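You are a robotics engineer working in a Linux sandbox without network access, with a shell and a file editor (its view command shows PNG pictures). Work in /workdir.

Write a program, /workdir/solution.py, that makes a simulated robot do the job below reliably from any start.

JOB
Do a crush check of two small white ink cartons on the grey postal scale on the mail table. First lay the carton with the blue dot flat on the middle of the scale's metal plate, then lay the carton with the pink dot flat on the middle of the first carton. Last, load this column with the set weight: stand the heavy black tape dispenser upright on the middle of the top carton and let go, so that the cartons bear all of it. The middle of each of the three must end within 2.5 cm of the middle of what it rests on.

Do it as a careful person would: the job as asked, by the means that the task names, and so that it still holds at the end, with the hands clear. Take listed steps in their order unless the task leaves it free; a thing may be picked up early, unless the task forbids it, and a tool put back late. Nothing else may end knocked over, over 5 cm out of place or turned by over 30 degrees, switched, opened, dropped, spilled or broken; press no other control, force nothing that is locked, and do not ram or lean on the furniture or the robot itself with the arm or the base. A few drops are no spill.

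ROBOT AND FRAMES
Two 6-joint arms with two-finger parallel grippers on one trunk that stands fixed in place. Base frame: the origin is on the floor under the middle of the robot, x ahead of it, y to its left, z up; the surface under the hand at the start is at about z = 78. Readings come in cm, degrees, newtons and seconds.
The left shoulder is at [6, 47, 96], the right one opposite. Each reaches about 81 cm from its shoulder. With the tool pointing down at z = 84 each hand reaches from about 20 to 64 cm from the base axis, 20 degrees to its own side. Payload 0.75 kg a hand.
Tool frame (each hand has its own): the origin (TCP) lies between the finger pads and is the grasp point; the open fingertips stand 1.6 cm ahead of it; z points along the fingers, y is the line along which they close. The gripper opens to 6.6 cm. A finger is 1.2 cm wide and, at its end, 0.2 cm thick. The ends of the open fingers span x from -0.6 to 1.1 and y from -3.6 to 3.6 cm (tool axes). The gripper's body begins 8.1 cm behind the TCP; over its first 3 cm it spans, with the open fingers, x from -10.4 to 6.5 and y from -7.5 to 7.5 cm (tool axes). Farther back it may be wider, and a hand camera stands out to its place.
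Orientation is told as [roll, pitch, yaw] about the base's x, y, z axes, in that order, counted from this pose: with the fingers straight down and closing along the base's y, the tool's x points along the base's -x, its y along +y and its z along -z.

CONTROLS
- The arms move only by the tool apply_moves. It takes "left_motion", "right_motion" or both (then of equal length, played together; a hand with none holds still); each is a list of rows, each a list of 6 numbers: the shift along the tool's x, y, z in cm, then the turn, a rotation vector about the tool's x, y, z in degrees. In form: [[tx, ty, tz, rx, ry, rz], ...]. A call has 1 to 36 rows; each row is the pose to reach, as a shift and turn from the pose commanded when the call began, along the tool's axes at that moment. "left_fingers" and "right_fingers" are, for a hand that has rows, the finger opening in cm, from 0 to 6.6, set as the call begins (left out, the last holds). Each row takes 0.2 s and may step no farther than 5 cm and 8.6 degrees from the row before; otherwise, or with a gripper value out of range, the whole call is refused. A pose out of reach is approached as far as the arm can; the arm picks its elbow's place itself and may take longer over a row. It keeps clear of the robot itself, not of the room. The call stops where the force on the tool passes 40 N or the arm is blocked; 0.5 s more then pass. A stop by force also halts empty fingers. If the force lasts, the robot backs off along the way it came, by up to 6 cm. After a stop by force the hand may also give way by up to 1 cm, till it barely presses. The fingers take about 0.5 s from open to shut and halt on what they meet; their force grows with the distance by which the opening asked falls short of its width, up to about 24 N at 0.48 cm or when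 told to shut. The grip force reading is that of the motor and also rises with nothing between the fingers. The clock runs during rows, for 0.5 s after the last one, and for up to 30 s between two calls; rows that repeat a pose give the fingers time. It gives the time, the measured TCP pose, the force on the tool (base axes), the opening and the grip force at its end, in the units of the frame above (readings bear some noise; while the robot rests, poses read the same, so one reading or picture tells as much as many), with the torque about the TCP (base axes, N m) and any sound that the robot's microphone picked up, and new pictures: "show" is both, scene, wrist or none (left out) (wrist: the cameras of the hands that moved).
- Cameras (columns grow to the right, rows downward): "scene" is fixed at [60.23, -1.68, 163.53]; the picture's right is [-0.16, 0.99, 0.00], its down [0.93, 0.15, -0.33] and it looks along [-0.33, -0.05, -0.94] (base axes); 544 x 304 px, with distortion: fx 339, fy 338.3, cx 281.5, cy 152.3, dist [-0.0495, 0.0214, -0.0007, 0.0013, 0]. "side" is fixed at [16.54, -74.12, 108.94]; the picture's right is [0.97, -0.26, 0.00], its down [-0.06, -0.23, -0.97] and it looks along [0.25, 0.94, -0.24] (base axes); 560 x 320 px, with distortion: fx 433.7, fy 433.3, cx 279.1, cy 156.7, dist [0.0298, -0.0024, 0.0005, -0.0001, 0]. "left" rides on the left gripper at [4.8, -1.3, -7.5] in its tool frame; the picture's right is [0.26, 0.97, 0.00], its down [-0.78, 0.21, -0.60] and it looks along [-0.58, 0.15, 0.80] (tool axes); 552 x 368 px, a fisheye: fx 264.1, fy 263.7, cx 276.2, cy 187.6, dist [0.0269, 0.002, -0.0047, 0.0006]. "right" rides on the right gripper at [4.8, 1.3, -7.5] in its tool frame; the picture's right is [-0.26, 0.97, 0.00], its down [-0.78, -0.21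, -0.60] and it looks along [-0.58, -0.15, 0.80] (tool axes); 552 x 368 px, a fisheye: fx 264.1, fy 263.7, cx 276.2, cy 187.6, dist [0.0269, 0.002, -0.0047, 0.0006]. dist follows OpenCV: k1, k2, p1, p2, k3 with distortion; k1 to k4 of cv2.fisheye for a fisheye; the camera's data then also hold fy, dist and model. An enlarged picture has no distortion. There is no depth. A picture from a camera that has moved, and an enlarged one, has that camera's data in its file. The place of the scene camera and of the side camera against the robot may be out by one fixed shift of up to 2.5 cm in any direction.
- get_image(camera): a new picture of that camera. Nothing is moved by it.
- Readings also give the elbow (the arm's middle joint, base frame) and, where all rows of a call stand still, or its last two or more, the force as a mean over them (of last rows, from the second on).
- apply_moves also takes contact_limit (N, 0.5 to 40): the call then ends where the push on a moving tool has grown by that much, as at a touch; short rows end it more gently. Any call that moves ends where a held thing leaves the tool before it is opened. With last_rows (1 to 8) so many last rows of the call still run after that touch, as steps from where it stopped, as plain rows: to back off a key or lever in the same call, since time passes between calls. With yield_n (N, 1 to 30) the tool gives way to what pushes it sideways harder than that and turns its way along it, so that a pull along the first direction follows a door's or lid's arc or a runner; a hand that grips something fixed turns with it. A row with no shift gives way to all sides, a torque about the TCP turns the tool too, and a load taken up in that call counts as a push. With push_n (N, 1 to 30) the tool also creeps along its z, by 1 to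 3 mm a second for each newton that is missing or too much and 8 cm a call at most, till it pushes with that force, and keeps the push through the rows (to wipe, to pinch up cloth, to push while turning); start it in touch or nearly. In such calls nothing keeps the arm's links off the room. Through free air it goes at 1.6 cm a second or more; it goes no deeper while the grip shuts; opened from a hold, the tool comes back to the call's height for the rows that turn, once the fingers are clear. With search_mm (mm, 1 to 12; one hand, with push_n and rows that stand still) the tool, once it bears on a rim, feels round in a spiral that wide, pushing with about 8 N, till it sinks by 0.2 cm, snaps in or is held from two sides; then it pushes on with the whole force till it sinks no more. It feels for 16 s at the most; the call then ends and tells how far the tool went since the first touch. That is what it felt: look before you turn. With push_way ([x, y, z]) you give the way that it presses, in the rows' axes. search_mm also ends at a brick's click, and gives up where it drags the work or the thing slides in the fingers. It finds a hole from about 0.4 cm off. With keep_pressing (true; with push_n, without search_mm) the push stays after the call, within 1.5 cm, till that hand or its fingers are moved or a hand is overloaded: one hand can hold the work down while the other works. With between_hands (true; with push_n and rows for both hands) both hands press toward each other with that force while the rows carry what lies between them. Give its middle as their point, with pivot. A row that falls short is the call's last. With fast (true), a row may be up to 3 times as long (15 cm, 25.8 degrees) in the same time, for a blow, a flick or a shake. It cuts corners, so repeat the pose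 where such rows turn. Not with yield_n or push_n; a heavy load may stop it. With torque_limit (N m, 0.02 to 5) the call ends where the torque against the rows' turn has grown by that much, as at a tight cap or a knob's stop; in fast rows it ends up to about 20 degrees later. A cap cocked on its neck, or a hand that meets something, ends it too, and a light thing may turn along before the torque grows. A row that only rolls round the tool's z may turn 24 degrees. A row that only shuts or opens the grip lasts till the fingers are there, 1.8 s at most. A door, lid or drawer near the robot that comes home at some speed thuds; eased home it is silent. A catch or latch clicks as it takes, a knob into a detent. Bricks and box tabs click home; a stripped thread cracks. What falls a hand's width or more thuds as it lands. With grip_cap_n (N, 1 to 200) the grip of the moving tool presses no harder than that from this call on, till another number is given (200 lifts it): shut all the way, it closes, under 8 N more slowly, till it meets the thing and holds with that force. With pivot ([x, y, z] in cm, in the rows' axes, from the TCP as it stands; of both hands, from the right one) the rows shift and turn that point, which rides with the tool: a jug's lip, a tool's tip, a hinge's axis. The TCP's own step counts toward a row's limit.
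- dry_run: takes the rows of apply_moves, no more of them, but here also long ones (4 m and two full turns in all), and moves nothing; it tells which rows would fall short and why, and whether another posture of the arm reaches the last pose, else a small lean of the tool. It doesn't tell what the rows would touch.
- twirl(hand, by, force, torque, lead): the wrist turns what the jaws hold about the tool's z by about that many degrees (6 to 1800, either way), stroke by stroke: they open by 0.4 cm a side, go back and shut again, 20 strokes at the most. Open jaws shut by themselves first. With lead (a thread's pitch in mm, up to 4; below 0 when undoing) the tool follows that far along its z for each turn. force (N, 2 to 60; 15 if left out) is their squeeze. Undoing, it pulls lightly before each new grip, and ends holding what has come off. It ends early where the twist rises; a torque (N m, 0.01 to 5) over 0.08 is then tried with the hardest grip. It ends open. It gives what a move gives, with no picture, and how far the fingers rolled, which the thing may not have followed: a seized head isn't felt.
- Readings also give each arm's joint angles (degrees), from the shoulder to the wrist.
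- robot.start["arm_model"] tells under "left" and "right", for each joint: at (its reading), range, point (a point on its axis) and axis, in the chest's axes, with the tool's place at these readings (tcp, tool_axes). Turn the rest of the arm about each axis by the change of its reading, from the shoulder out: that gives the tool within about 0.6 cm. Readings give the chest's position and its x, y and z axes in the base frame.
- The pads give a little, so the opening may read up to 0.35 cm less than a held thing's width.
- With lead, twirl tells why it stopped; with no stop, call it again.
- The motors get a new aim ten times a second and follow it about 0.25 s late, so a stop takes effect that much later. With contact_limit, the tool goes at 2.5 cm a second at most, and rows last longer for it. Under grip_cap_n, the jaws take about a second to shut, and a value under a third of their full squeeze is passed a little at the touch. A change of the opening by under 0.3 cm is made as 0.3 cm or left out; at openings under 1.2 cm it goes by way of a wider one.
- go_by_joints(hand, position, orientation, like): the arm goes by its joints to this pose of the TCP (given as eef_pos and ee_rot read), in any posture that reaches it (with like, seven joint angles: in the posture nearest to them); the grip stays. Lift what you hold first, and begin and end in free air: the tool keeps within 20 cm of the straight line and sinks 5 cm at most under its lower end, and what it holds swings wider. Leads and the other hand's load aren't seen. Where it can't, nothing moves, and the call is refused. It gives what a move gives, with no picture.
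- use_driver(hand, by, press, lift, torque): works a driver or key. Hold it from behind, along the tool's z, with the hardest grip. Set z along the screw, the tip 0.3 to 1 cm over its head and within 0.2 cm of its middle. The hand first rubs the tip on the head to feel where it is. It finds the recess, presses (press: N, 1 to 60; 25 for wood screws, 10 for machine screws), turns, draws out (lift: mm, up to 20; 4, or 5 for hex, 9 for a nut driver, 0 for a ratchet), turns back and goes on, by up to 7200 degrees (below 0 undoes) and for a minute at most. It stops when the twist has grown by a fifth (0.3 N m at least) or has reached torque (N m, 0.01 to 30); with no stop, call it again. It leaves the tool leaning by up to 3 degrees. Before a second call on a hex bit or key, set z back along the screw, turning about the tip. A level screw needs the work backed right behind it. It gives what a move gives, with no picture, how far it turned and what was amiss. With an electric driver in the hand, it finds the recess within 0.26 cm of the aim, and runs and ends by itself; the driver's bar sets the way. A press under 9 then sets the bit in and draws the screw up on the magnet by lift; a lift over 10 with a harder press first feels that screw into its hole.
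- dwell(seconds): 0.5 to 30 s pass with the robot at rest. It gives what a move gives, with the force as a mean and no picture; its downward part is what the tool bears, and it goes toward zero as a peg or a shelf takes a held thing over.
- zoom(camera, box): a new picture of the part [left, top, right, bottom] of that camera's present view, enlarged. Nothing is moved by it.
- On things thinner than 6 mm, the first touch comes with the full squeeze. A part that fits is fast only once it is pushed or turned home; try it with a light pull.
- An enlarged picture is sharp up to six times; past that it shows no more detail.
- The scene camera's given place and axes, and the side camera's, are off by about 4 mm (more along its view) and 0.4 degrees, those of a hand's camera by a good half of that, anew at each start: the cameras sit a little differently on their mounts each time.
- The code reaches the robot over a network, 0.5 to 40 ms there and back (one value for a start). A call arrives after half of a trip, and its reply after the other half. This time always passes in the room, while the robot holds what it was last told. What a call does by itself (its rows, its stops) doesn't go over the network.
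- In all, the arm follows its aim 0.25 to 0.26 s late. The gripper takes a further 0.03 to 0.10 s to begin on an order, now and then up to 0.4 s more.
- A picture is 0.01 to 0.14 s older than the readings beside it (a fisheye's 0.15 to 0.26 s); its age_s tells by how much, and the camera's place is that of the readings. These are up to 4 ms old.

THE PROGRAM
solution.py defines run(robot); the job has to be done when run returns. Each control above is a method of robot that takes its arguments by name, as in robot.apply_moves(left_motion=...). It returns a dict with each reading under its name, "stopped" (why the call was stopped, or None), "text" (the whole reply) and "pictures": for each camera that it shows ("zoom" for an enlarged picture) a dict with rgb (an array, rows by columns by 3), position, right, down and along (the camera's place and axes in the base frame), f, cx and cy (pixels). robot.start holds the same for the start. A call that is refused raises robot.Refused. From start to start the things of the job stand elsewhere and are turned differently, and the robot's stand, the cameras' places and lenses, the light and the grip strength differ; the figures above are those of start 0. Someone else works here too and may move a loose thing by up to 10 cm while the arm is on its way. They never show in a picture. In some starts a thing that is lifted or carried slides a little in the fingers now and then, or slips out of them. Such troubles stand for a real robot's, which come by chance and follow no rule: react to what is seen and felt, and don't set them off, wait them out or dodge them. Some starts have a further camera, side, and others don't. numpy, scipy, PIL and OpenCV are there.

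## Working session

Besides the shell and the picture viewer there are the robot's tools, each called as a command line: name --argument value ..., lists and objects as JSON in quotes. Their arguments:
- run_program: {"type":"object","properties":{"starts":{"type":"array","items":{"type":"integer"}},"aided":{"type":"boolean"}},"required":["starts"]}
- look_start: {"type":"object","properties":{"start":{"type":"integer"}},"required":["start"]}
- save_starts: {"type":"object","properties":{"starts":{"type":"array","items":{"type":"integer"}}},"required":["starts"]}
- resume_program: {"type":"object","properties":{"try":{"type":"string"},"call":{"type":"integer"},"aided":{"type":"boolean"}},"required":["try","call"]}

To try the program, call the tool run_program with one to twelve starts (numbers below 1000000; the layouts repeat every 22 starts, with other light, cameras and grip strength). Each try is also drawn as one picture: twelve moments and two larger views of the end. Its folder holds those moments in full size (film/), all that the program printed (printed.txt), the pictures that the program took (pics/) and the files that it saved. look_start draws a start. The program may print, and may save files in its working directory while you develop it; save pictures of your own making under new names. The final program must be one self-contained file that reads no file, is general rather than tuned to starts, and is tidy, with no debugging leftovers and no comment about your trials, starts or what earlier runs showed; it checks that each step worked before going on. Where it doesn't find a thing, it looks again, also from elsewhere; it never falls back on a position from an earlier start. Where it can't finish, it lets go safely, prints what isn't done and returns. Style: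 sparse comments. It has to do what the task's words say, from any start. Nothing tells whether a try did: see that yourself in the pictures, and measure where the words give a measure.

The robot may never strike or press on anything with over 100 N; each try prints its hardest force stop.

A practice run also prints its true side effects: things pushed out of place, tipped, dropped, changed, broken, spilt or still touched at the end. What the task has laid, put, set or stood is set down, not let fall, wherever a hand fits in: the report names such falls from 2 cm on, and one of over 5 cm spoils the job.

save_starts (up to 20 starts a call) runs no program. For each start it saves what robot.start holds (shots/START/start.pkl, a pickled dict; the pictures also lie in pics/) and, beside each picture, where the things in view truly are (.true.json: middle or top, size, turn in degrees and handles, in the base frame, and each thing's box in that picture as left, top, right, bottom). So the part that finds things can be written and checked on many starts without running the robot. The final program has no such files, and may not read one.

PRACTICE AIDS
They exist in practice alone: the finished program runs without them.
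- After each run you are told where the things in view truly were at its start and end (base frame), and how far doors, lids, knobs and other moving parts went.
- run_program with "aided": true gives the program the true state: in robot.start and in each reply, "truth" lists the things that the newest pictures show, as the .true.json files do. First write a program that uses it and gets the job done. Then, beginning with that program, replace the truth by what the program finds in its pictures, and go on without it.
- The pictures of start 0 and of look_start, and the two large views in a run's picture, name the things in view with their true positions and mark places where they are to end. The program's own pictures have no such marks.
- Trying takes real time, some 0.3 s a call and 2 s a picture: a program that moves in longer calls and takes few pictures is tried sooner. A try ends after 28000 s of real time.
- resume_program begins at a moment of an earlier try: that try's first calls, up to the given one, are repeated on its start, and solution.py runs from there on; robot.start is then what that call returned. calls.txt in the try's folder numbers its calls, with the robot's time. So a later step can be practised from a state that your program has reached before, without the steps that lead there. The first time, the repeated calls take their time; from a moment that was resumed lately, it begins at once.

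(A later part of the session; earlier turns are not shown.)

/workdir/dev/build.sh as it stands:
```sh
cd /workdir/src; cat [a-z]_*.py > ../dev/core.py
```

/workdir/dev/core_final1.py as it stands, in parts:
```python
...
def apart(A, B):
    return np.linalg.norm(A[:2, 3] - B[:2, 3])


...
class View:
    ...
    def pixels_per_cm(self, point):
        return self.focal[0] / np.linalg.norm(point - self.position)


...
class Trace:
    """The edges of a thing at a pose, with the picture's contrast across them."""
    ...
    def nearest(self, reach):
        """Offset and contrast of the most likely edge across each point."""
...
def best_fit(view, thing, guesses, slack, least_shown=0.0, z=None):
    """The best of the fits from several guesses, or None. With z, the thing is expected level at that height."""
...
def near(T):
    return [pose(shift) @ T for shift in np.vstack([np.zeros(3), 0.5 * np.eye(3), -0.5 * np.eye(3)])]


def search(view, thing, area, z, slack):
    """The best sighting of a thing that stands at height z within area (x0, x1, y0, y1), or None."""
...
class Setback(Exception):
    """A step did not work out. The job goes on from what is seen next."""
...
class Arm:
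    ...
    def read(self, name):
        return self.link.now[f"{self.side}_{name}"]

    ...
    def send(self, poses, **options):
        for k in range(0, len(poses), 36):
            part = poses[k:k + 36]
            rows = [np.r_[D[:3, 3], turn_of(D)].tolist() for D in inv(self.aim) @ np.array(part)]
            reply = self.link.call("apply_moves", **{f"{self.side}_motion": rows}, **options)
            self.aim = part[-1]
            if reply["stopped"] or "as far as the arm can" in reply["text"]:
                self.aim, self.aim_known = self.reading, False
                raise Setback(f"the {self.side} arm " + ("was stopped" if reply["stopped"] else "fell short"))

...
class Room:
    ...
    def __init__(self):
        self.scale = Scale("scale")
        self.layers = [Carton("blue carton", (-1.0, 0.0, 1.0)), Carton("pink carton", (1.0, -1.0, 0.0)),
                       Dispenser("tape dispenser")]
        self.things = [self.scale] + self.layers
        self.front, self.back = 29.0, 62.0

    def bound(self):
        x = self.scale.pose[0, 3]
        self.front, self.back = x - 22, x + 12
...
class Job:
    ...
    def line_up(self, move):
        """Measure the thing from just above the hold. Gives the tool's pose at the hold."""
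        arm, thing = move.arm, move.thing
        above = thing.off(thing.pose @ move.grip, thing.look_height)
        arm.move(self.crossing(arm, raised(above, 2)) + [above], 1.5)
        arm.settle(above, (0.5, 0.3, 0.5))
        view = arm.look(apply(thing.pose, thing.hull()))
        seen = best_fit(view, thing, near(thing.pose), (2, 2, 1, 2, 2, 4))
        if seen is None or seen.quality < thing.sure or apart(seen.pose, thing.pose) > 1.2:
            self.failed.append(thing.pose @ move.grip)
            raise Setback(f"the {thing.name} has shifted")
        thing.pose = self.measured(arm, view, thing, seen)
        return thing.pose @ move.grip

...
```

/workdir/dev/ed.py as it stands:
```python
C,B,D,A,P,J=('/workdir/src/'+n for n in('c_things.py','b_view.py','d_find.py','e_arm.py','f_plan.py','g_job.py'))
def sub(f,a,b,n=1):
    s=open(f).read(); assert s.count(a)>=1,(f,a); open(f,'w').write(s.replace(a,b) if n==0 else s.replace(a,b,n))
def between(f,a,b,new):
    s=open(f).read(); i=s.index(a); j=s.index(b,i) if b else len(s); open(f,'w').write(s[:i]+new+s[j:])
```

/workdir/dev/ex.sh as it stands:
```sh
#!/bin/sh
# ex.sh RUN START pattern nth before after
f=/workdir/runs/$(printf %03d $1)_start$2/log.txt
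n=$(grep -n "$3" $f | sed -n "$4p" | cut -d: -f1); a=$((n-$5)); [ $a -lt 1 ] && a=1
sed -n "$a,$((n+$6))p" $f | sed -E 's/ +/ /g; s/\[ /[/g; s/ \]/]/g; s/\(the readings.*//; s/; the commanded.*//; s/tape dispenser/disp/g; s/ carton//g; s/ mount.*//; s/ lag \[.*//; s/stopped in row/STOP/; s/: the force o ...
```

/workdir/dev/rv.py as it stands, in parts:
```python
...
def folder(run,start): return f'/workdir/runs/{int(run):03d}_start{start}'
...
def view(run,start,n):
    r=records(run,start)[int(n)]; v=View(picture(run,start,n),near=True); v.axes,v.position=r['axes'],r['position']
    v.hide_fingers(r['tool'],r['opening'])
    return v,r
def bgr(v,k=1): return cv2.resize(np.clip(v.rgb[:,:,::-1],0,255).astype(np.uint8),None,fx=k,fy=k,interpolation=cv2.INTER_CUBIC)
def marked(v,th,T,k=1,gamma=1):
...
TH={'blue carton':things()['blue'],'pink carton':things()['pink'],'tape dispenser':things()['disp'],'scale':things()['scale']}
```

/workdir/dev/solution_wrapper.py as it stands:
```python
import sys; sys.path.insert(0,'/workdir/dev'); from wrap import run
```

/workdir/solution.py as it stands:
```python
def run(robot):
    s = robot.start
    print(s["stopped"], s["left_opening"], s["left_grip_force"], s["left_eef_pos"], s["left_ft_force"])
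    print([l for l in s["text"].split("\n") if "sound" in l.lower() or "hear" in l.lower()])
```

resume_program --try "044_start214" --call 157

```text
start 214: the program ran to its end; ended at 298 s after 0 calls; force stops 0; side effects: none; picture: runs/045_start214/film.png
truly, at the start (base frame, cm): cyan ink box middle [34.9, -13.5, 79.2], turned 90.0 degrees; postal scale pan top [51.0, 12.0, 82.4], turned -90.0 degrees; magenta ink box middle [56.9, -19.3, 79.2], turned 90.0 degrees; tape dispenser middle [41.1, -33.2, 81.6], turned -180.0 degrees; postal scale unit switch middle [38.8, 5.0, 81.5], turned to -7.0 degrees (shut -7.0, open 7.0); postal scale tare button middle [38.8, 17.2, 81.3], slid to -0.0 (shut 0.0, open 0.2); postal scale power button middle [38.8, 19.8, 81.3], slid to -0.0 (shut 0.0, open 0.2); scale pan middle [51.0, 12.0, 82.1], slid to 0.05 (shut -0.1, open 0.7); postal scale middle [48.0, 12.0, 79.5], turned -90.0 degrees; blunt pencil middle [52.0, -35.2, 78.4], turned -93.0 degrees; blunt pencil middle [55.0, -35.2, 78.4], turned -84.0 degrees; disc duplicator check button middle [64.7, -22.3, 95.5], slid to -0.0 (shut 0.0, open 0.2); disc duplicator copy button middle [64.7, -19.0, 95.5], slid to -0.0 (shut 0.0, open 0.2); mail table far left drawer middle [48.3, -7.3, 65.6], slid to 0.0 (shut 0.0, open 35.2); coaster with transfer middle [40.0, -61.0, 78.2], turned -85.0 degrees; disc duplicator power switch middle [69.0, -22.0, 98.5], turned to -7.0 degrees (shut -7.0, open 7.0)
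truly, at the end (base frame, cm): cyan ink box middle [51.5, 12.0, 83.5], turned 53.0 degrees; postal scale pan top [51.0, 12.0, 82.3], turned -90.0 degrees; magenta ink box middle [51.4, 12.0, 85.9], turned 53.0 degrees; tape dispenser middle [33.5, -2.6, 81.6], turned 139.0 degrees; postal scale unit switch middle [38.8, 5.0, 81.5], turned to -7.0 degrees (shut -7.0, open 7.0); postal scale tare button middle [38.8, 17.2, 81.3], slid to -0.0 (shut 0.0, open 0.2); postal scale middle [48.0, 12.0, 79.5], turned -90.0 degrees; scale pan middle [51.0, 12.0, 82.0], slid to 0.07 (shut -0.1, open 0.7); postal scale power button middle [38.8, 19.8, 81.3], slid to -0.0 (shut 0.0, open 0.2); mail table far left drawer middle [48.3, -7.3, 65.6], slid to 0.0 (shut 0.0, open 35.2); coaster with transfer middle [40.0, -61.0, 78.2], turned -85.0 degrees; disc duplicator copy button middle [64.7, -19.0, 95.5], slid to -0.0 (shut 0.0, open 0.2); disc duplicator check button middle [64.7, -22.3, 95.5], slid to -0.0 (shut 0.0, open 0.2); blunt pencil middle [52.0, -35.2, 78.4], turned -93.0 degrees; coaster heat press power switch middle [55.5, -54.0, 80.1], turned to -7.0 degrees (shut -7.0, open 7.0); duplicator master tray middle [70.7, -16.0, 87.3], slid to 0.0 (shut 0.0, open 14.5)
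truly, parts that move: postal scale unit switch turns from -7 (shut) to 7 (open) degrees: -7 at the start, -7 to -7 on the way, -7 at the end; postal scale tare button slides from 0 (shut) to 2 (open) mm: -0 at the start, -0 to -0 on the way, -0 at the end; postal scale power button slides from 0 (shut) to 2 (open) mm: -0 at the start, -0 to -0 on the way, -0 at the end; scale pan slides from -1 (shut) to 7 (open) mm: 0.5 at the start, 0.5 to 2.7 on the way, 0.7 at the end; disc duplicator check button slides from 0 (shut) to 2 (open) mm: -0 at the start, -0 to -0 on the way, -0 at the end; disc duplicator copy button slides from 0 (shut) to 2 (open) mm: -0 at the start, -0 to -0 on the way, -0 at the end; mail table far left drawer slides from 0 (shut) to 352 (open) mm: 0 at the start, 0 to 0 on the way, 0 at the end; disc duplicator power switch turns from -7 (shut) to 7 (open) degrees: -7 at the start, -7 to -7 on the way, -7 at the end
stopped in row 10 (left hand): the held thing left the tool; the commanded pose is now the measured one 0.0 23.2 [32.61, -3.54, 92.81] [2.2, -5.0, 2.1]
[]
```

View /tmp/m.png

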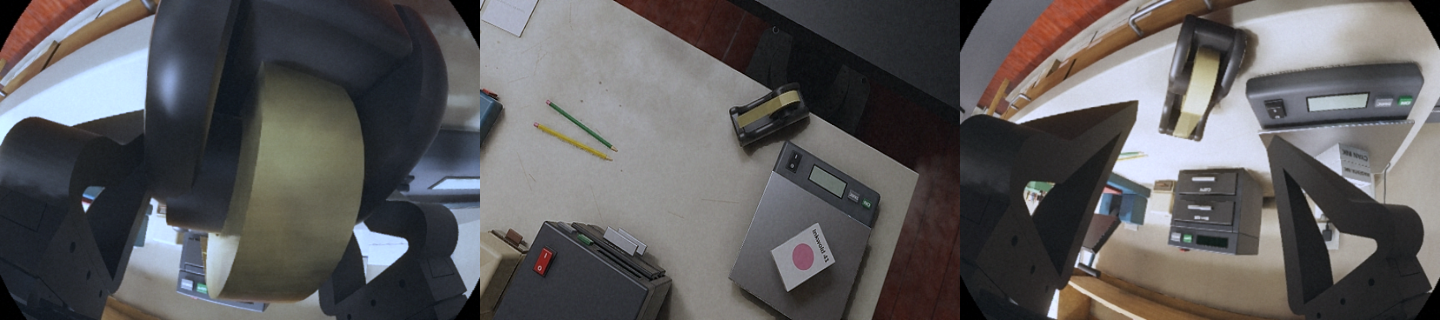

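```bash
cd /workdir; cp dev/core_final1.py solution.py; cd dev; cat > /tmp/w1.py <<'EOF'
from rv import *
import re,sys
run,s=44,int(sys.argv[1])
L=[l.split() for l in open(folder(run,s)+'/calls.txt')]
print([(int(l[0]),l[3][0]) for l in L if l[3] in('zoom','get_image')])
EOF
PYTHONPATH=/workdir/dev:$PYTHONPATH python3 /tmp/w1.py 219;  PYTHONPATH=/workdir/dev:$PYTHONPATH python3 /tmp/w1.py 216
```

```text
[(5, 'z'), (6, 'z'), (7, 'z'), (9, 'g'), (11, 'g'), (13, 'z'), (20, 'g'), (23, 'z'), (24, 'g'), (26, 'g'), (35, 'g'), (37, 'g'), (40, 'z'), (43, 'g'), (44, 'z'), (46, 'z'), (50, 'g'), (53, 'g'), (54, 'z'), (57, 'z'), (61, 'g'), (65, 'z'), (78, 'g'), (80, 'z'), (93, 'g'), (95, 'z'), (105, 'g'), (108, 'z'), (109, 'g'), (111, 'g'), (122, 'g'), (125, 'g'), (127, 'z'), (135, 'g'), (137, 'g'), (147, 'g'), (148, 'z'), (150, 'z'), (159, 'g'), (162, 'z'), (163, 'g'), (165, 'g'), (176, 'g')]
[(5, 'z'), (6, 'z'), (7, 'z'), (9, 'g'), (11, 'g'), (13, 'z'), (16, 'g'), (17, 'z'), (19, 'g'), (21, 'z'), (25, 'g'), (28, 'z'), (36, 'g'), (39, 'g'), (50, 'g'), (52, 'z'), (60, 'g'), (63, 'z'), (64, 'g'), (66, 'g'), (76, 'g'), (79, 'g'), (82, 'z'), (90, 'g'), (93, 'g'), (104, 'g'), (106, 'z'), (114, 'g'), (117, 'z'), (118, 'g'), (120, 'g'), (131, 'g'), (134, 'g'), (137, 'z'), (145, 'g'), (147, 'g'), (158, 'g'), (160, 'z'), (168, 'g'), (171, 'z'), (172, 'g'), (174, 'g'), (185, 'g'), (186, 'z')]
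```

```bash
cd /workdir; cp dev/solution_wrapper.py solution.py; cmp dev/core.py dev/core_final1.py && echo same
```

```text
same
```

run_program --starts '[219,216,212]' --aided true

```text
start 219: the program ran to its end; ended at 354 s after 182 calls; force stops 0; side effects: none; picture: runs/046_start219/film.png
truly, at the start (base frame, cm): cyan ink box middle [32.3, -2.7, 79.2], turned 90.0 degrees; postal scale pan top [51.0, 17.0, 82.4], turned -90.0 degrees; magenta ink box middle [55.2, 2.7, 79.2], turned 90.0 degrees; tape dispenser middle [43.9, -10.3, 81.6], turned -180.0 degrees; postal scale tare button middle [38.8, 22.2, 81.3], slid to -0.0 (shut 0.0, open 0.2); postal scale power button middle [38.8, 24.8, 81.3], slid to -0.0 (shut 0.0, open 0.2); scale pan middle [51.0, 17.0, 82.1], slid to 0.05 (shut -0.1, open 0.7); postal scale unit switch middle [38.8, 10.0, 81.5], turned to -7.0 degrees (shut -7.0, open 7.0); postal scale middle [48.0, 17.0, 79.5], turned -90.0 degrees; disc duplicator copy button middle [64.7, -14.0, 95.5], slid to -0.0 (shut 0.0, open 0.2); disc duplicator check button middle [64.7, -17.3, 95.5], slid to -0.0 (shut 0.0, open 0.2); blunt pencil middle [52.0, -30.2, 78.4], turned -93.0 degrees; blunt pencil middle [55.0, -30.2, 78.4], turned -84.0 degrees; label printer print button middle [71.6, 18.0, 86.8], slid to -0.0 (shut 0.0, open 0.2); label printer power switch middle [71.6, 25.8, 87.0], turned to -7.0 degrees (shut -7.0, open 7.0); disc duplicator power switch middle [69.0, -17.0, 98.5], turned to -7.0 degrees (shut -7.0, open 7.0)
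truly, at the end (base frame, cm): cyan ink box middle [51.4, 16.9, 83.4], turned 56.0 degrees; postal scale pan top [51.0, 17.0, 82.2], turned -90.0 degrees; magenta ink box middle [51.4, 16.9, 85.8], turned 55.0 degrees; tape dispenser middle [51.6, 17.2, 90.6], turned 144.0 degrees; coaster with transfer middle [40.0, -56.0, 78.2], turned -85.0 degrees; postal scale power button middle [38.8, 24.8, 81.3], slid to -0.0 (shut 0.0, open 0.2); postal scale tare button middle [38.8, 22.2, 81.3], slid to -0.0 (shut 0.0, open 0.2); coaster with transfer middle [40.0, -67.0, 78.2], turned -80.0 degrees; coaster heat press power switch middle [55.5, -49.0, 80.1], turned to -7.0 degrees (shut -7.0, open 7.0); blunt pencil middle [52.0, -30.2, 78.4], turned -93.0 degrees; blunt pencil middle [55.0, -30.2, 78.4], turned -84.0 degrees; postal scale middle [48.0, 17.0, 79.5], turned -90.0 degrees; postal scale unit switch middle [38.8, 10.0, 81.5], turned to -7.0 degrees (shut -7.0, open 7.0); scale pan middle [51.0, 17.0, 81.9], slid to 0.23 (shut -0.1, open 0.7)
truly, parts that move: postal scale tare button slides from 0 (shut) to 2 (open) mm: -0 at the start, -0 to -0 on the way, -0 at the end; postal scale power button slides from 0 (shut) to 2 (open) mm: -0 at the start, -0 to -0 on the way, -0 at the end; scale pan slides from -1 (shut) to 7 (open) mm: 0.5 at the start, 0.5 to 2.7 on the way, 2.3 at the end; postal scale unit switch turns from -7 (shut) to 7 (open) degrees: -7 at the start, -7 to -7 on the way, -7 at the end; disc duplicator copy button slides from 0 (shut) to 2 (open) mm: -0 at the start, -0 to -0 on the way, -0 at the end; disc duplicator check button slides from 0 (shut) to 2 (open) mm: -0 at the start, -0 to -0 on the way, -0 at the end; label printer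 print button slides from 0 (shut) to 2 (open) mm: -0 at the start, -0 to -0 on the way, -0 at the end; label printer power switch turns from -7 (shut) to 7 (open) degrees: -7 at the start, -7 to -7 on the way, -7 at the end
stack: blue carton, left hand
pull: pink carton, left hand
the pink carton has shifted
pull: pink carton, left hand
the pink carton has shifted
pull: pink carton, right hand
pull: pink carton, left hand
pull: pink carton, left hand
stack: pink carton, left hand
relay: tape dispenser, right hand
stack: tape dispenser, left hand
done

start 216: the program ran to its end; ended at 280 s after 152 calls; force stops 0; side effects: none; picture: runs/046_start216/film.png
truly, at the start (base frame, cm): cyan ink box middle [36.7, -2.7, 79.2], turned 90.0 degrees; postal scale pan top [51.0, 17.0, 82.4], turned -90.0 degrees; magenta ink box middle [57.3, -14.7, 79.2], turned 90.0 degrees; tape dispenser middle [35.8, -18.4, 81.6], turned -180.0 degrees; postal scale unit switch middle [38.8, 10.0, 81.5], turned to -7.0 degrees (shut -7.0, open 7.0); postal scale tare button middle [38.8, 22.2, 81.3], slid to -0.0 (shut 0.0, open 0.2); postal scale power button middle [38.8, 24.8, 81.3], slid to -0.0 (shut 0.0, open 0.2); scale pan middle [51.0, 17.0, 82.1], slid to 0.05 (shut -0.1, open 0.7); postal scale middle [48.0, 17.0, 79.5], turned -90.0 degrees; disc duplicator check button middle [64.7, -17.3, 95.5], slid to -0.0 (shut 0.0, open 0.2); disc duplicator copy button middle [64.7, -14.0, 95.5], slid to -0.0 (shut 0.0, open 0.2); blunt pencil middle [52.0, -30.2, 78.4], turned -93.0 degrees; blunt pencil middle [55.0, -30.2, 78.4], turned -84.0 degrees; disc duplicator power switch middle [69.0, -17.0, 98.5], turned to -7.0 degrees (shut -7.0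, open 7.0); duplicator master tray middle [70.7, -11.0, 87.3], slid to 0.0 (shut 0.0, open 14.5); label printer print button middle [71.6, 18.0, 86.8], slid to -0.0 (shut 0.0, open 0.2)
truly, at the end (base frame, cm): cyan ink box middle [51.0, 16.6, 83.4], turned 59.0 degrees; postal scale pan top [51.0, 17.0, 82.2], turned -90.0 degrees; magenta ink box middle [51.1, 16.5, 85.8], turned 61.0 degrees; tape dispenser middle [51.0, 16.4, 90.6], turned 151.0 degrees; coaster with transfer middle [40.0, -56.0, 78.2], turned -85.0 degrees; postal scale power button middle [38.8, 24.8, 81.3], slid to -0.0 (shut 0.0, open 0.2); postal scale tare button middle [38.8, 22.2, 81.3], slid to -0.0 (shut 0.0, open 0.2); coaster with transfer middle [40.0, -67.0, 78.2], turned -80.0 degrees; coaster heat press power switch middle [55.5, -49.0, 80.1], turned to -7.0 degrees (shut -7.0, open 7.0); blunt pencil middle [52.0, -30.2, 78.4], turned -93.0 degrees; blunt pencil middle [55.0, -30.2, 78.4], turned -84.0 degrees; postal scale middle [48.0, 17.0, 79.5], turned -90.0 degrees; postal scale unit switch middle [38.8, 10.0, 81.5], turned to -7.0 degrees (shut -7.0, open 7.0); scale pan middle [51.0, 17.0, 81.9], slid to 0.23 (shut -0.1, open 0.7)
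truly, parts that move: postal scale unit switch turns from -7 (shut) to 7 (open) degrees: -7 at the start, -7 to -7 on the way, -7 at the end; postal scale tare button slides from 0 (shut) to 2 (open) mm: -0 at the start, -0 to -0 on the way, -0 at the end; postal scale power button slides from 0 (shut) to 2 (open) mm: -0 at the start, -0 to -0 on the way, -0 at the end; scale pan slides from -1 (shut) to 7 (open) mm: 0.5 at the start, 0.5 to 3.3 on the way, 2.3 at the end; disc duplicator check button slides from 0 (shut) to 2 (open) mm: -0 at the start, -0 to -0 on the way, -0 at the end; disc duplicator copy button slides from 0 (shut) to 2 (open) mm: -0 at the start, -0 to -0 on the way, -0 at the end; disc duplicator power switch turns from -7 (shut) to 7 (open) degrees: -7 at the start, -7 to -7 on the way, -7 at the end; duplicator master tray slides from 0 (shut) to 145 (open) mm: 0 at the start, 0 to 0 on the way, 0 at the end
stack: blue carton, left hand
the blue carton has shifted
stack: blue carton, left hand
relay: pink carton, right hand
stack: pink carton, left hand
relay: tape dispenser, right hand
stack: tape dispenser, left hand
done

start 212: the program ran to its end; ended at 360 s after 188 calls; force stops 0; side effects: none; picture: runs/046_start212/film.png
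truly, at the start (base frame, cm): cyan ink box middle [42.3, -4.8, 79.2], turned 90.0 degrees; postal scale pan top [51.0, 17.0, 82.4], turned -90.0 degrees; magenta ink box middle [58.9, 1.4, 79.2], turned 90.0 degrees; tape dispenser middle [43.3, -13.5, 81.6], turned -180.0 degrees; postal scale unit switch middle [38.8, 10.0, 81.5], turned to -7.0 degrees (shut -7.0, open 7.0); postal scale tare button middle [38.8, 22.2, 81.3], slid to -0.0 (shut 0.0, open 0.2); postal scale power button middle [38.8, 24.8, 81.3], slid to -0.0 (shut 0.0, open 0.2); scale pan middle [51.0, 17.0, 82.1], slid to 0.05 (shut -0.1, open 0.7); postal scale middle [48.0, 17.0, 79.5], turned -90.0 degrees; disc duplicator copy button middle [64.7, -14.0, 95.5], slid to -0.0 (shut 0.0, open 0.2); disc duplicator check button middle [64.7, -17.3, 95.5], slid to -0.0 (shut 0.0, open 0.2); blunt pencil middle [52.0, -30.2, 78.4], turned -93.0 degrees; blunt pencil middle [55.0, -30.2, 78.4], turned -84.0 degrees; disc duplicator power switch middle [69.0, -17.0, 98.5], turned to -7.0 degrees (shut -7.0, open 7.0); mail table far left drawer middle [48.3, -2.3, 65.6], slid to 0.0 (shut 0.0, open 35.2); duplicator master tray middle [70.7, -11.0, 87.3], slid to 0.0 (shut 0.0, open 14.5)
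truly, at the end (base frame, cm): cyan ink box middle [51.5, 17.1, 83.4], turned 57.0 degrees; postal scale pan top [51.0, 17.0, 82.2], turned -90.0 degrees; magenta ink box middle [51.5, 17.2, 85.8], turned 56.0 degrees; tape dispenser middle [52.0, 17.5, 90.6], turned 146.0 degrees; coaster with transfer middle [40.0, -56.0, 78.2], turned -85.0 degrees; postal scale power button middle [38.8, 24.8, 81.3], slid to -0.0 (shut 0.0, open 0.2); postal scale tare button middle [38.8, 22.2, 81.3], slid to -0.0 (shut 0.0, open 0.2); coaster with transfer middle [40.0, -67.0, 78.2], turned -80.0 degrees; coaster heat press power switch middle [55.5, -49.0, 80.1], turned to -7.0 degrees (shut -7.0, open 7.0); blunt pencil middle [52.0, -30.2, 78.4], turned -93.0 degrees; blunt pencil middle [55.0, -30.2, 78.4], turned -84.0 degrees; postal scale unit switch middle [38.8, 10.0, 81.5], turned to -7.0 degrees (shut -7.0, open 7.0); postal scale middle [48.0, 17.0, 79.5], turned -90.0 degrees; scale pan middle [51.0, 17.0, 81.9], slid to 0.22 (shut -0.1, open 0.7)
truly, parts that move: postal scale unit switch turns from -7 (shut) to 7 (open) degrees: -7 at the start, -7 to -7 on the way, -7 at the end; postal scale tare button slides from 0 (shut) to 2 (open) mm: -0 at the start, -0 to -0 on the way, -0 at the end; postal scale power button slides from 0 (shut) to 2 (open) mm: -0 at the start, -0 to -0 on the way, -0 at the end; scale pan slides from -1 (shut) to 7 (open) mm: 0.5 at the start, 0.5 to 3.8 on the way, 2.2 at the end; disc duplicator copy button slides from 0 (shut) to 2 (open) mm: -0 at the start, -0 to -0 on the way, -0 at the end; disc duplicator check button slides from 0 (shut) to 2 (open) mm: -0 at the start, -0 to -0 on the way, -0 at the end; disc duplicator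 power switch turns from -7 (shut) to 7 (open) degrees: -7 at the start, -7 to -7 on the way, -7 at the end; mail table far left drawer slides from 0 (shut) to 352 (open) mm: 0 at the start, 0 to 0 on the way, 0 at the end
relay: blue carton, right hand
the blue carton has shifted
relay: blue carton, right hand
stack: blue carton, left hand
pull: pink carton, right hand
relay: pink carton, right hand
stack: pink carton, left hand
relay: tape dispenser, right hand
stack: tape dispenser, left hand
done
```

```bash
cd /workdir; cp dev/core_final1.py solution.py; cd dev; for k in 1 2; do ./ex.sh 46 219 "has shifted" $k 14 0 | grep -v "^ #"; echo; done;  for k in 1 2; do ./ex.sh 46 216 "has shifted" $k 14 0| grep -v "^ #"; echo; done; ./ex.sh 46 212 "no way" 1 10 0
```

```text
 search pink z78.0: (55.0,2.4,78.0 y1 t2.4) m1.00 r0.98 s1.00 TRUE(55.2,2.7,78.0 y0 t0)@37
 error left [-4.91 3.68 6.02] -> (54.7,1.8,78.0 y-0 t0.0)
 fit scale: (50.6,16.2,77.8 y-0 t0.3) m0.00 r0.97 s0.16 TRUE(51.0,17.0,78.0 y0 t0)@37
 fit scale: (50.7,16.2,77.8 y-0 t0.1) m0.00 r0.93 s0.15 TRUE(51.0,17.0,78.0 y0 t0)@37
 fit scale: (50.6,16.2,77.8 y-0 t0.3) m0.00 r0.97 s0.16 TRUE(51.0,17.0,78.0 y0 t0)@37
 fit disp: (43.3,-10.6,78.3 y4 t0.7) m0.88 r0.53 s0.65 TRUE(43.9,-10.3,78.0 y0 t0)@37
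 search disp z78.0: (42.5,-10.4,78.6 y5 t0.6) m0.92 r0.93 s0.66 TRUE(43.9,-10.3,78.0 y0 t0)@37
plan pull pink left x5.5 z2.4 p45 h-22 c7.8 from (54.7,1.8,78.0 y-0 t0.0) to (51.9,0.2,78.0 y-0 t0.0)
PRINT pull: pink, left hand
PULL
LINE_UP
 best pink: (54.8,2.0,78.1 y0 t0.6) m0.48 r1.00 t1.0 s0.71 TRUE(55.2,2.7,78.0 y0 t0)@39
PRINT the pink has shifted

 search pink z78.0: (54.6,1.9,77.7 y0 t1.7) m0.90 r1.00 s1.00 TRUE(55.2,2.7,78.0 y0 t0)@49
 error left [-4.81 1.97 5.64] -> (54.9,1.8,78.1 y-0 t0.0)
 fit scale: (51.2,18.1,77.6 y-0 t1.0) m0.00 r0.68 s0.40 TRUE(51.0,17.0,78.0 y0 t0)@49
 fit scale: (50.9,16.3,78.0 y-1 t0.4) m0.08 r0.88 s0.40 TRUE(51.0,17.0,78.0 y0 t0)@49
 fit scale: (51.2,18.1,77.6 y-0 t1.0) m0.03 r0.68 s0.40 TRUE(51.0,17.0,78.0 y0 t0)@49
 fit disp: (43.3,-10.4,78.4 y3 t0.3) m0.80 r0.42 s0.47 TRUE(43.9,-10.3,78.0 y0 t0)@49
plan pull pink left x5.5 z2.4 p51 h-22 c11.9 from (54.9,1.8,78.1 y-0 t0.0) to (48.4,1.9,78.1 y-0 t0.0)
PRINT pull: pink, left hand
PULL
LINE_UP
 best pink: (54.9,2.0,78.0 y0 t1.1) m0.50 r0.96 t1.0 s0.72 TRUE(55.2,2.7,78.0 y0 t0)@51
PRINT the pink has shifted

 search blue z78.0: (37.5,-1.4,77.6 y0 t0.9) m1.00 r0.90 s1.00 TRUE(36.7,-2.7,78.0 y0 t0)@11
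 error left [-2.74 -1.82 1.31] -> (37.5,-1.6,77.6 y0 t0.0)
 fit scale: (51.7,17.8,77.8 y0 t0.4) m0.00 r0.67 s0.45 TRUE(51.0,17.0,78.0 y0 t0)@11
 fit scale: (51.8,17.8,77.8 y0 t0.4) m0.00 r0.64 s0.45 TRUE(51.0,17.0,78.0 y0 t0)@11
 fit scale: (51.8,17.8,77.8 y0 t0.4) m0.00 r0.65 s0.44 TRUE(51.0,17.0,78.0 y0 t0)@11
 fit disp: (36.0,-18.4,78.0 y0 t0.0) m0.00 r0.00 s0.00 TRUE(35.8,-18.4,78.0 y0 t0)@11
plan stack blue left x0.3 z0.6 p20 h0 c0.0 from (37.5,-1.6,77.6 y0 t0.0) to (51.2,17.5,81.9 y-33 t0.0)
PRINT stack: blue, left hand
TAKE
LINE_UP
 best blue: (37.6,-1.8,77.5 y-4 t1.1) m0.24 r0.39 t0.3 s0.95 TRUE(43.0,-3.2,78.0 y1 t0)@13
PRINT the blue has shifted

SURVEY

SURVEY
```

```bash
cd /workdir/dev; cat > /tmp/w2.py <<'EOF'
from rv import *
ims=[]
for n in (39,51):
    v,r=view(46,219,n); th=TH['pink carton']; T=r['poses']['pink carton']
    seen=best_fit(v,th,near(T),(2,2,1,2,2,4)); print(seen.mark,seen.rim,seen.tint,seen.shown)
    ims+= [cv2.resize(bgr(v),(380,260)),cv2.resize(marked(v,th,seen.pose),(380,260))]
cv2.imwrite('/tmp/m.png',np.hstack(ims))
EOF
PYTHONPATH=/workdir/dev:$PYTHONPATH python3 /tmp/w2.py; cd ../runs; python3 - <<'EOF'
import glob,re
rows=[]
for f in sorted(glob.glob('0[2-4]*_start*/log.txt')):
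    L=open(f).read().split('\n')
    for i,l in enumerate(L):
        if 'has shifted' in l:
            m=re.search(r'best (\w+).*?\((.*?),(.*?),.*?\) m(\S+) r(\S+) t(\S+) s(\S+) TRUE\((.*?),(.*?),',L[i-1])
            if m:
                d=((float(m[2])-float(m[8]))**2+(float(m[3])-float(m[9]))**2)**.5
                rows.append((round(d,1),f[:12],m[1],m[4],m[5],m[6]))
print(len(rows)); print([r for r in rows if r[0]<1.6]); print('max rim when moved',sorted((r[4],r[3],r[5],r[0]) for r in rows if r[0]>=1.6)[-6:])
EOF
```

```text
0.4791666666666667 0.9963947782418956 1.0 0.7054794520547946
0.5208333333333334 0.9618886341766245 1.0 0.7191780821917808
0
[]
max rim when moved []
```

View /tmp/m.png

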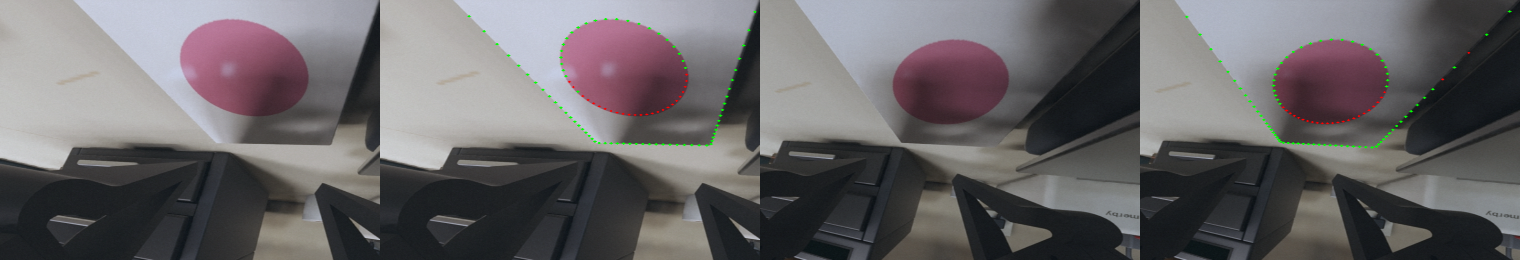

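```bash
cd /workdir/dev; cat > /tmp/w3.py <<'EOF'
from rv import *
np.set_printoptions(precision=2,suppress=True,linewidth=170)
for n in (39,):
    v,r=view(46,219,n); th=TH['pink carton']; T=r['poses']['pink carton']
    seen=best_fit(v,th,near(T),(2,2,1,2,2,4)); T=seen.pose
    close=max(1,.07*v.pixels_per_cm(T[:3,3])); t=Trace(v,th,T,3*close); o,c=t.nearest(3*close); k=t.names=='mark'
    print(close,o[k][::3],c[k][::3],sep='\n')
EOF
PYTHONPATH=/workdir/dev:$PYTHONPATH python3 /tmp/w3.py; cd ../runs; python3 - <<'EOF'
import glob,re
rows=[]
for f in sorted(glob.glob('0[2-4]*_start*/log.txt')):
    L=open(f).read().split('\n')
    for i,l in enumerate(L):
        if 'has shifted' in l:
            m=re.search(r'best (\w+)[^(]*\((.*?),(.*?),.*?\) m(\S+) r(\S+) t(\S+) s(\S+) +TRUE\((.*?),(.*?),',L[i-1])
            if m:
                d=((float(m[2])-float(m[8]))**2+(float(m[3])-float(m[9]))**2)**.5
                rows.append((round(d,1),f[:12],m[1],m[4],m[5],m[6]))
            elif len(rows)<1: print(L[i-1][:150]); rows.append((9,'','','0','0','0'))
print(len(rows)); print([r for r in rows if r[0]<1.6]); print('max rim when moved',sorted((r[4],r[3],r[5],r[0]) for r in rows if r[0]>=1.6)[-6:])
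EOF
```

```text
2.0603101048270664
[ 2.64  3.1   2.78  2.76  2.18  1.32  0.07 -0.15 -0.17  0.37  1.1   1.75  2.11  2.18  2.34  2.55]
[0.12 0.11 0.13 0.15 0.17 0.2  0.2  0.17 0.17 0.19 0.18 0.12 0.19 0.2  0.2  0.18]
34
[(0.1, '025_start14/', 'blue', '0.15', '0.70', '1.0'), (0.6, '025_start6/l', 'tape', '0.98', '0.76', '1.0'), (0.7, '035_start131', 'pink', '0.55', '0.94', '1.0'), (0.8, '046_start219', 'pink', '0.48', '1.00', '1.0'), (0.8, '046_start219', 'pink', '0.50', '0.96', '1.0')]
max rim when moved [('0.64', '0.39', '0.9', 7.7), ('0.66', '0.19', '0.0', 2.9), ('0.67', '0.11', '0.0', 6.7), ('0.71', '0.38', '1.0', 6.5), ('0.78', '0.21', '0.3', 4.8), ('0.80', '0.35', '1.0', 8.5)]
```

```bash
cd /workdir/dev; python3 - <<'EOF'
from ed import *
sub(J,'''        if seen is None or seen.quality < thing.sure or apart(seen.pose, thing.pose) > 1.2:''','''        if seen is None or seen.quality < 0.8 * thing.sure or apart(seen.pose, thing.pose) > 1.2:''')
sub(A,'''                raise Setback(f"the {self.side} arm " + ("was stopped" if reply["stopped"] else "fell short"))''','''                raise Setback(f"the {self.side} arm {reply['stopped'] or 'fell short'}")''')
sub(P,'''        self.front, self.back = 29.0, 62.0

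    def bound(self):
''','''        self.front, self.back = -np.inf, np.inf

    def bound(self):
        """The table's front edge and the wall of machines, reckoned from the scale."""
''')
EOF
sh build.sh; diff core_final1.py core.py; grep -n "\.front\|\.back\b" core.py | cut -c1-150; cd ../runs; python3 - <<'EOF'
import glob,re
q=[]
for f in sorted(glob.glob('0[2-4]*_start*/log.txt')):
    L=open(f).read().split('\n')
    for i,l in enumerate(L):
        if 'has shifted' in l:
            m=re.search(r'best (\w+)[^(]*\((.*?),(.*?),.*?\) m(\S+) r(\S+) t(\S+) s(\S+) +TRUE\((.*?),(.*?),',L[i-1])
            if m and ((float(m[2])-float(m[8]))**2+(float(m[3])-float(m[9]))**2)**.5>=1.6: q.append((round(float(m[4])*float(m[5])*float(m[6]),2),m[1]))
print(len(q),sorted(q)[-5:])
EOF
cp /workdir/dev/core.py /workdir/solution.py; cp -r /workdir/src /workdir/dev/src_final2
```

```text
927c927
<                 raise Setback(f"the {self.side} arm " + ("was stopped" if reply["stopped"] else "fell short"))
---
>                 raise Setback(f"the {self.side} arm {reply['stopped'] or 'fell short'}")
1074c1074
<         self.front, self.back = 29.0, 62.0
---
>         self.front, self.back = -np.inf, np.inf
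1076a1077
>         """The table's front edge and the wall of machines, reckoned from the scale."""
1637c1638
<         if seen is None or seen.quality < thing.sure or apart(seen.pose, thing.pose) > 1.2:
---
>         if seen is None or seen.quality < 0.8 * thing.sure or apart(seen.pose, thing.pose) > 1.2:
1074:        self.front, self.back = -np.inf, np.inf
1079:        self.front, self.back = x - 22, x + 12
1090:        return min(self.distance(points, skip).min(), self.back - points[:, 0].max())
1094:        return np.minimum(self.back - points[..., 0], points[..., 1] - self.scale.pose[1, 3] + 38).min(-1)
1098:        return pose((min(0, self.back - 2 - apply(at, thing.hull())[:, 0].max()), 0, 0))
1214:            if end[:, 0].mean() < room.front + 3 or room.margin(end) < min(1.5, room.margin(hull)):
1246:        spots = np.array([flat(x, y, TABLE, yaw) for x in np.arange(room.front + 4.5, room.back - 6, 2)
1253:        overhang = room.front - points[free, :, 0].min(1)
1299:        open_table = flat(room.front + 9, room.scale.pose[1, 3] - 22, TABLE, 0)
1306:                if apply(shifts[-1], hull)[:, 0].min() < room.front or any(
1333:            return gap > least and points[:, 0].mean() > room.front + 3
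1379:        T = pose((min(0, self.room.back - 1.5 - apply(T, points)[:, 0].max()), 0, 0)) @ T
1796:        free = room.distance(below, thing).min() > 1 and thing.pose[0, 3] > room.front + 3
29 [(0.13, 'blue'), (0.22, 'blue'), (0.22, 'blue'), (0.27, 'blue'), (0.28, 'blue')]
```

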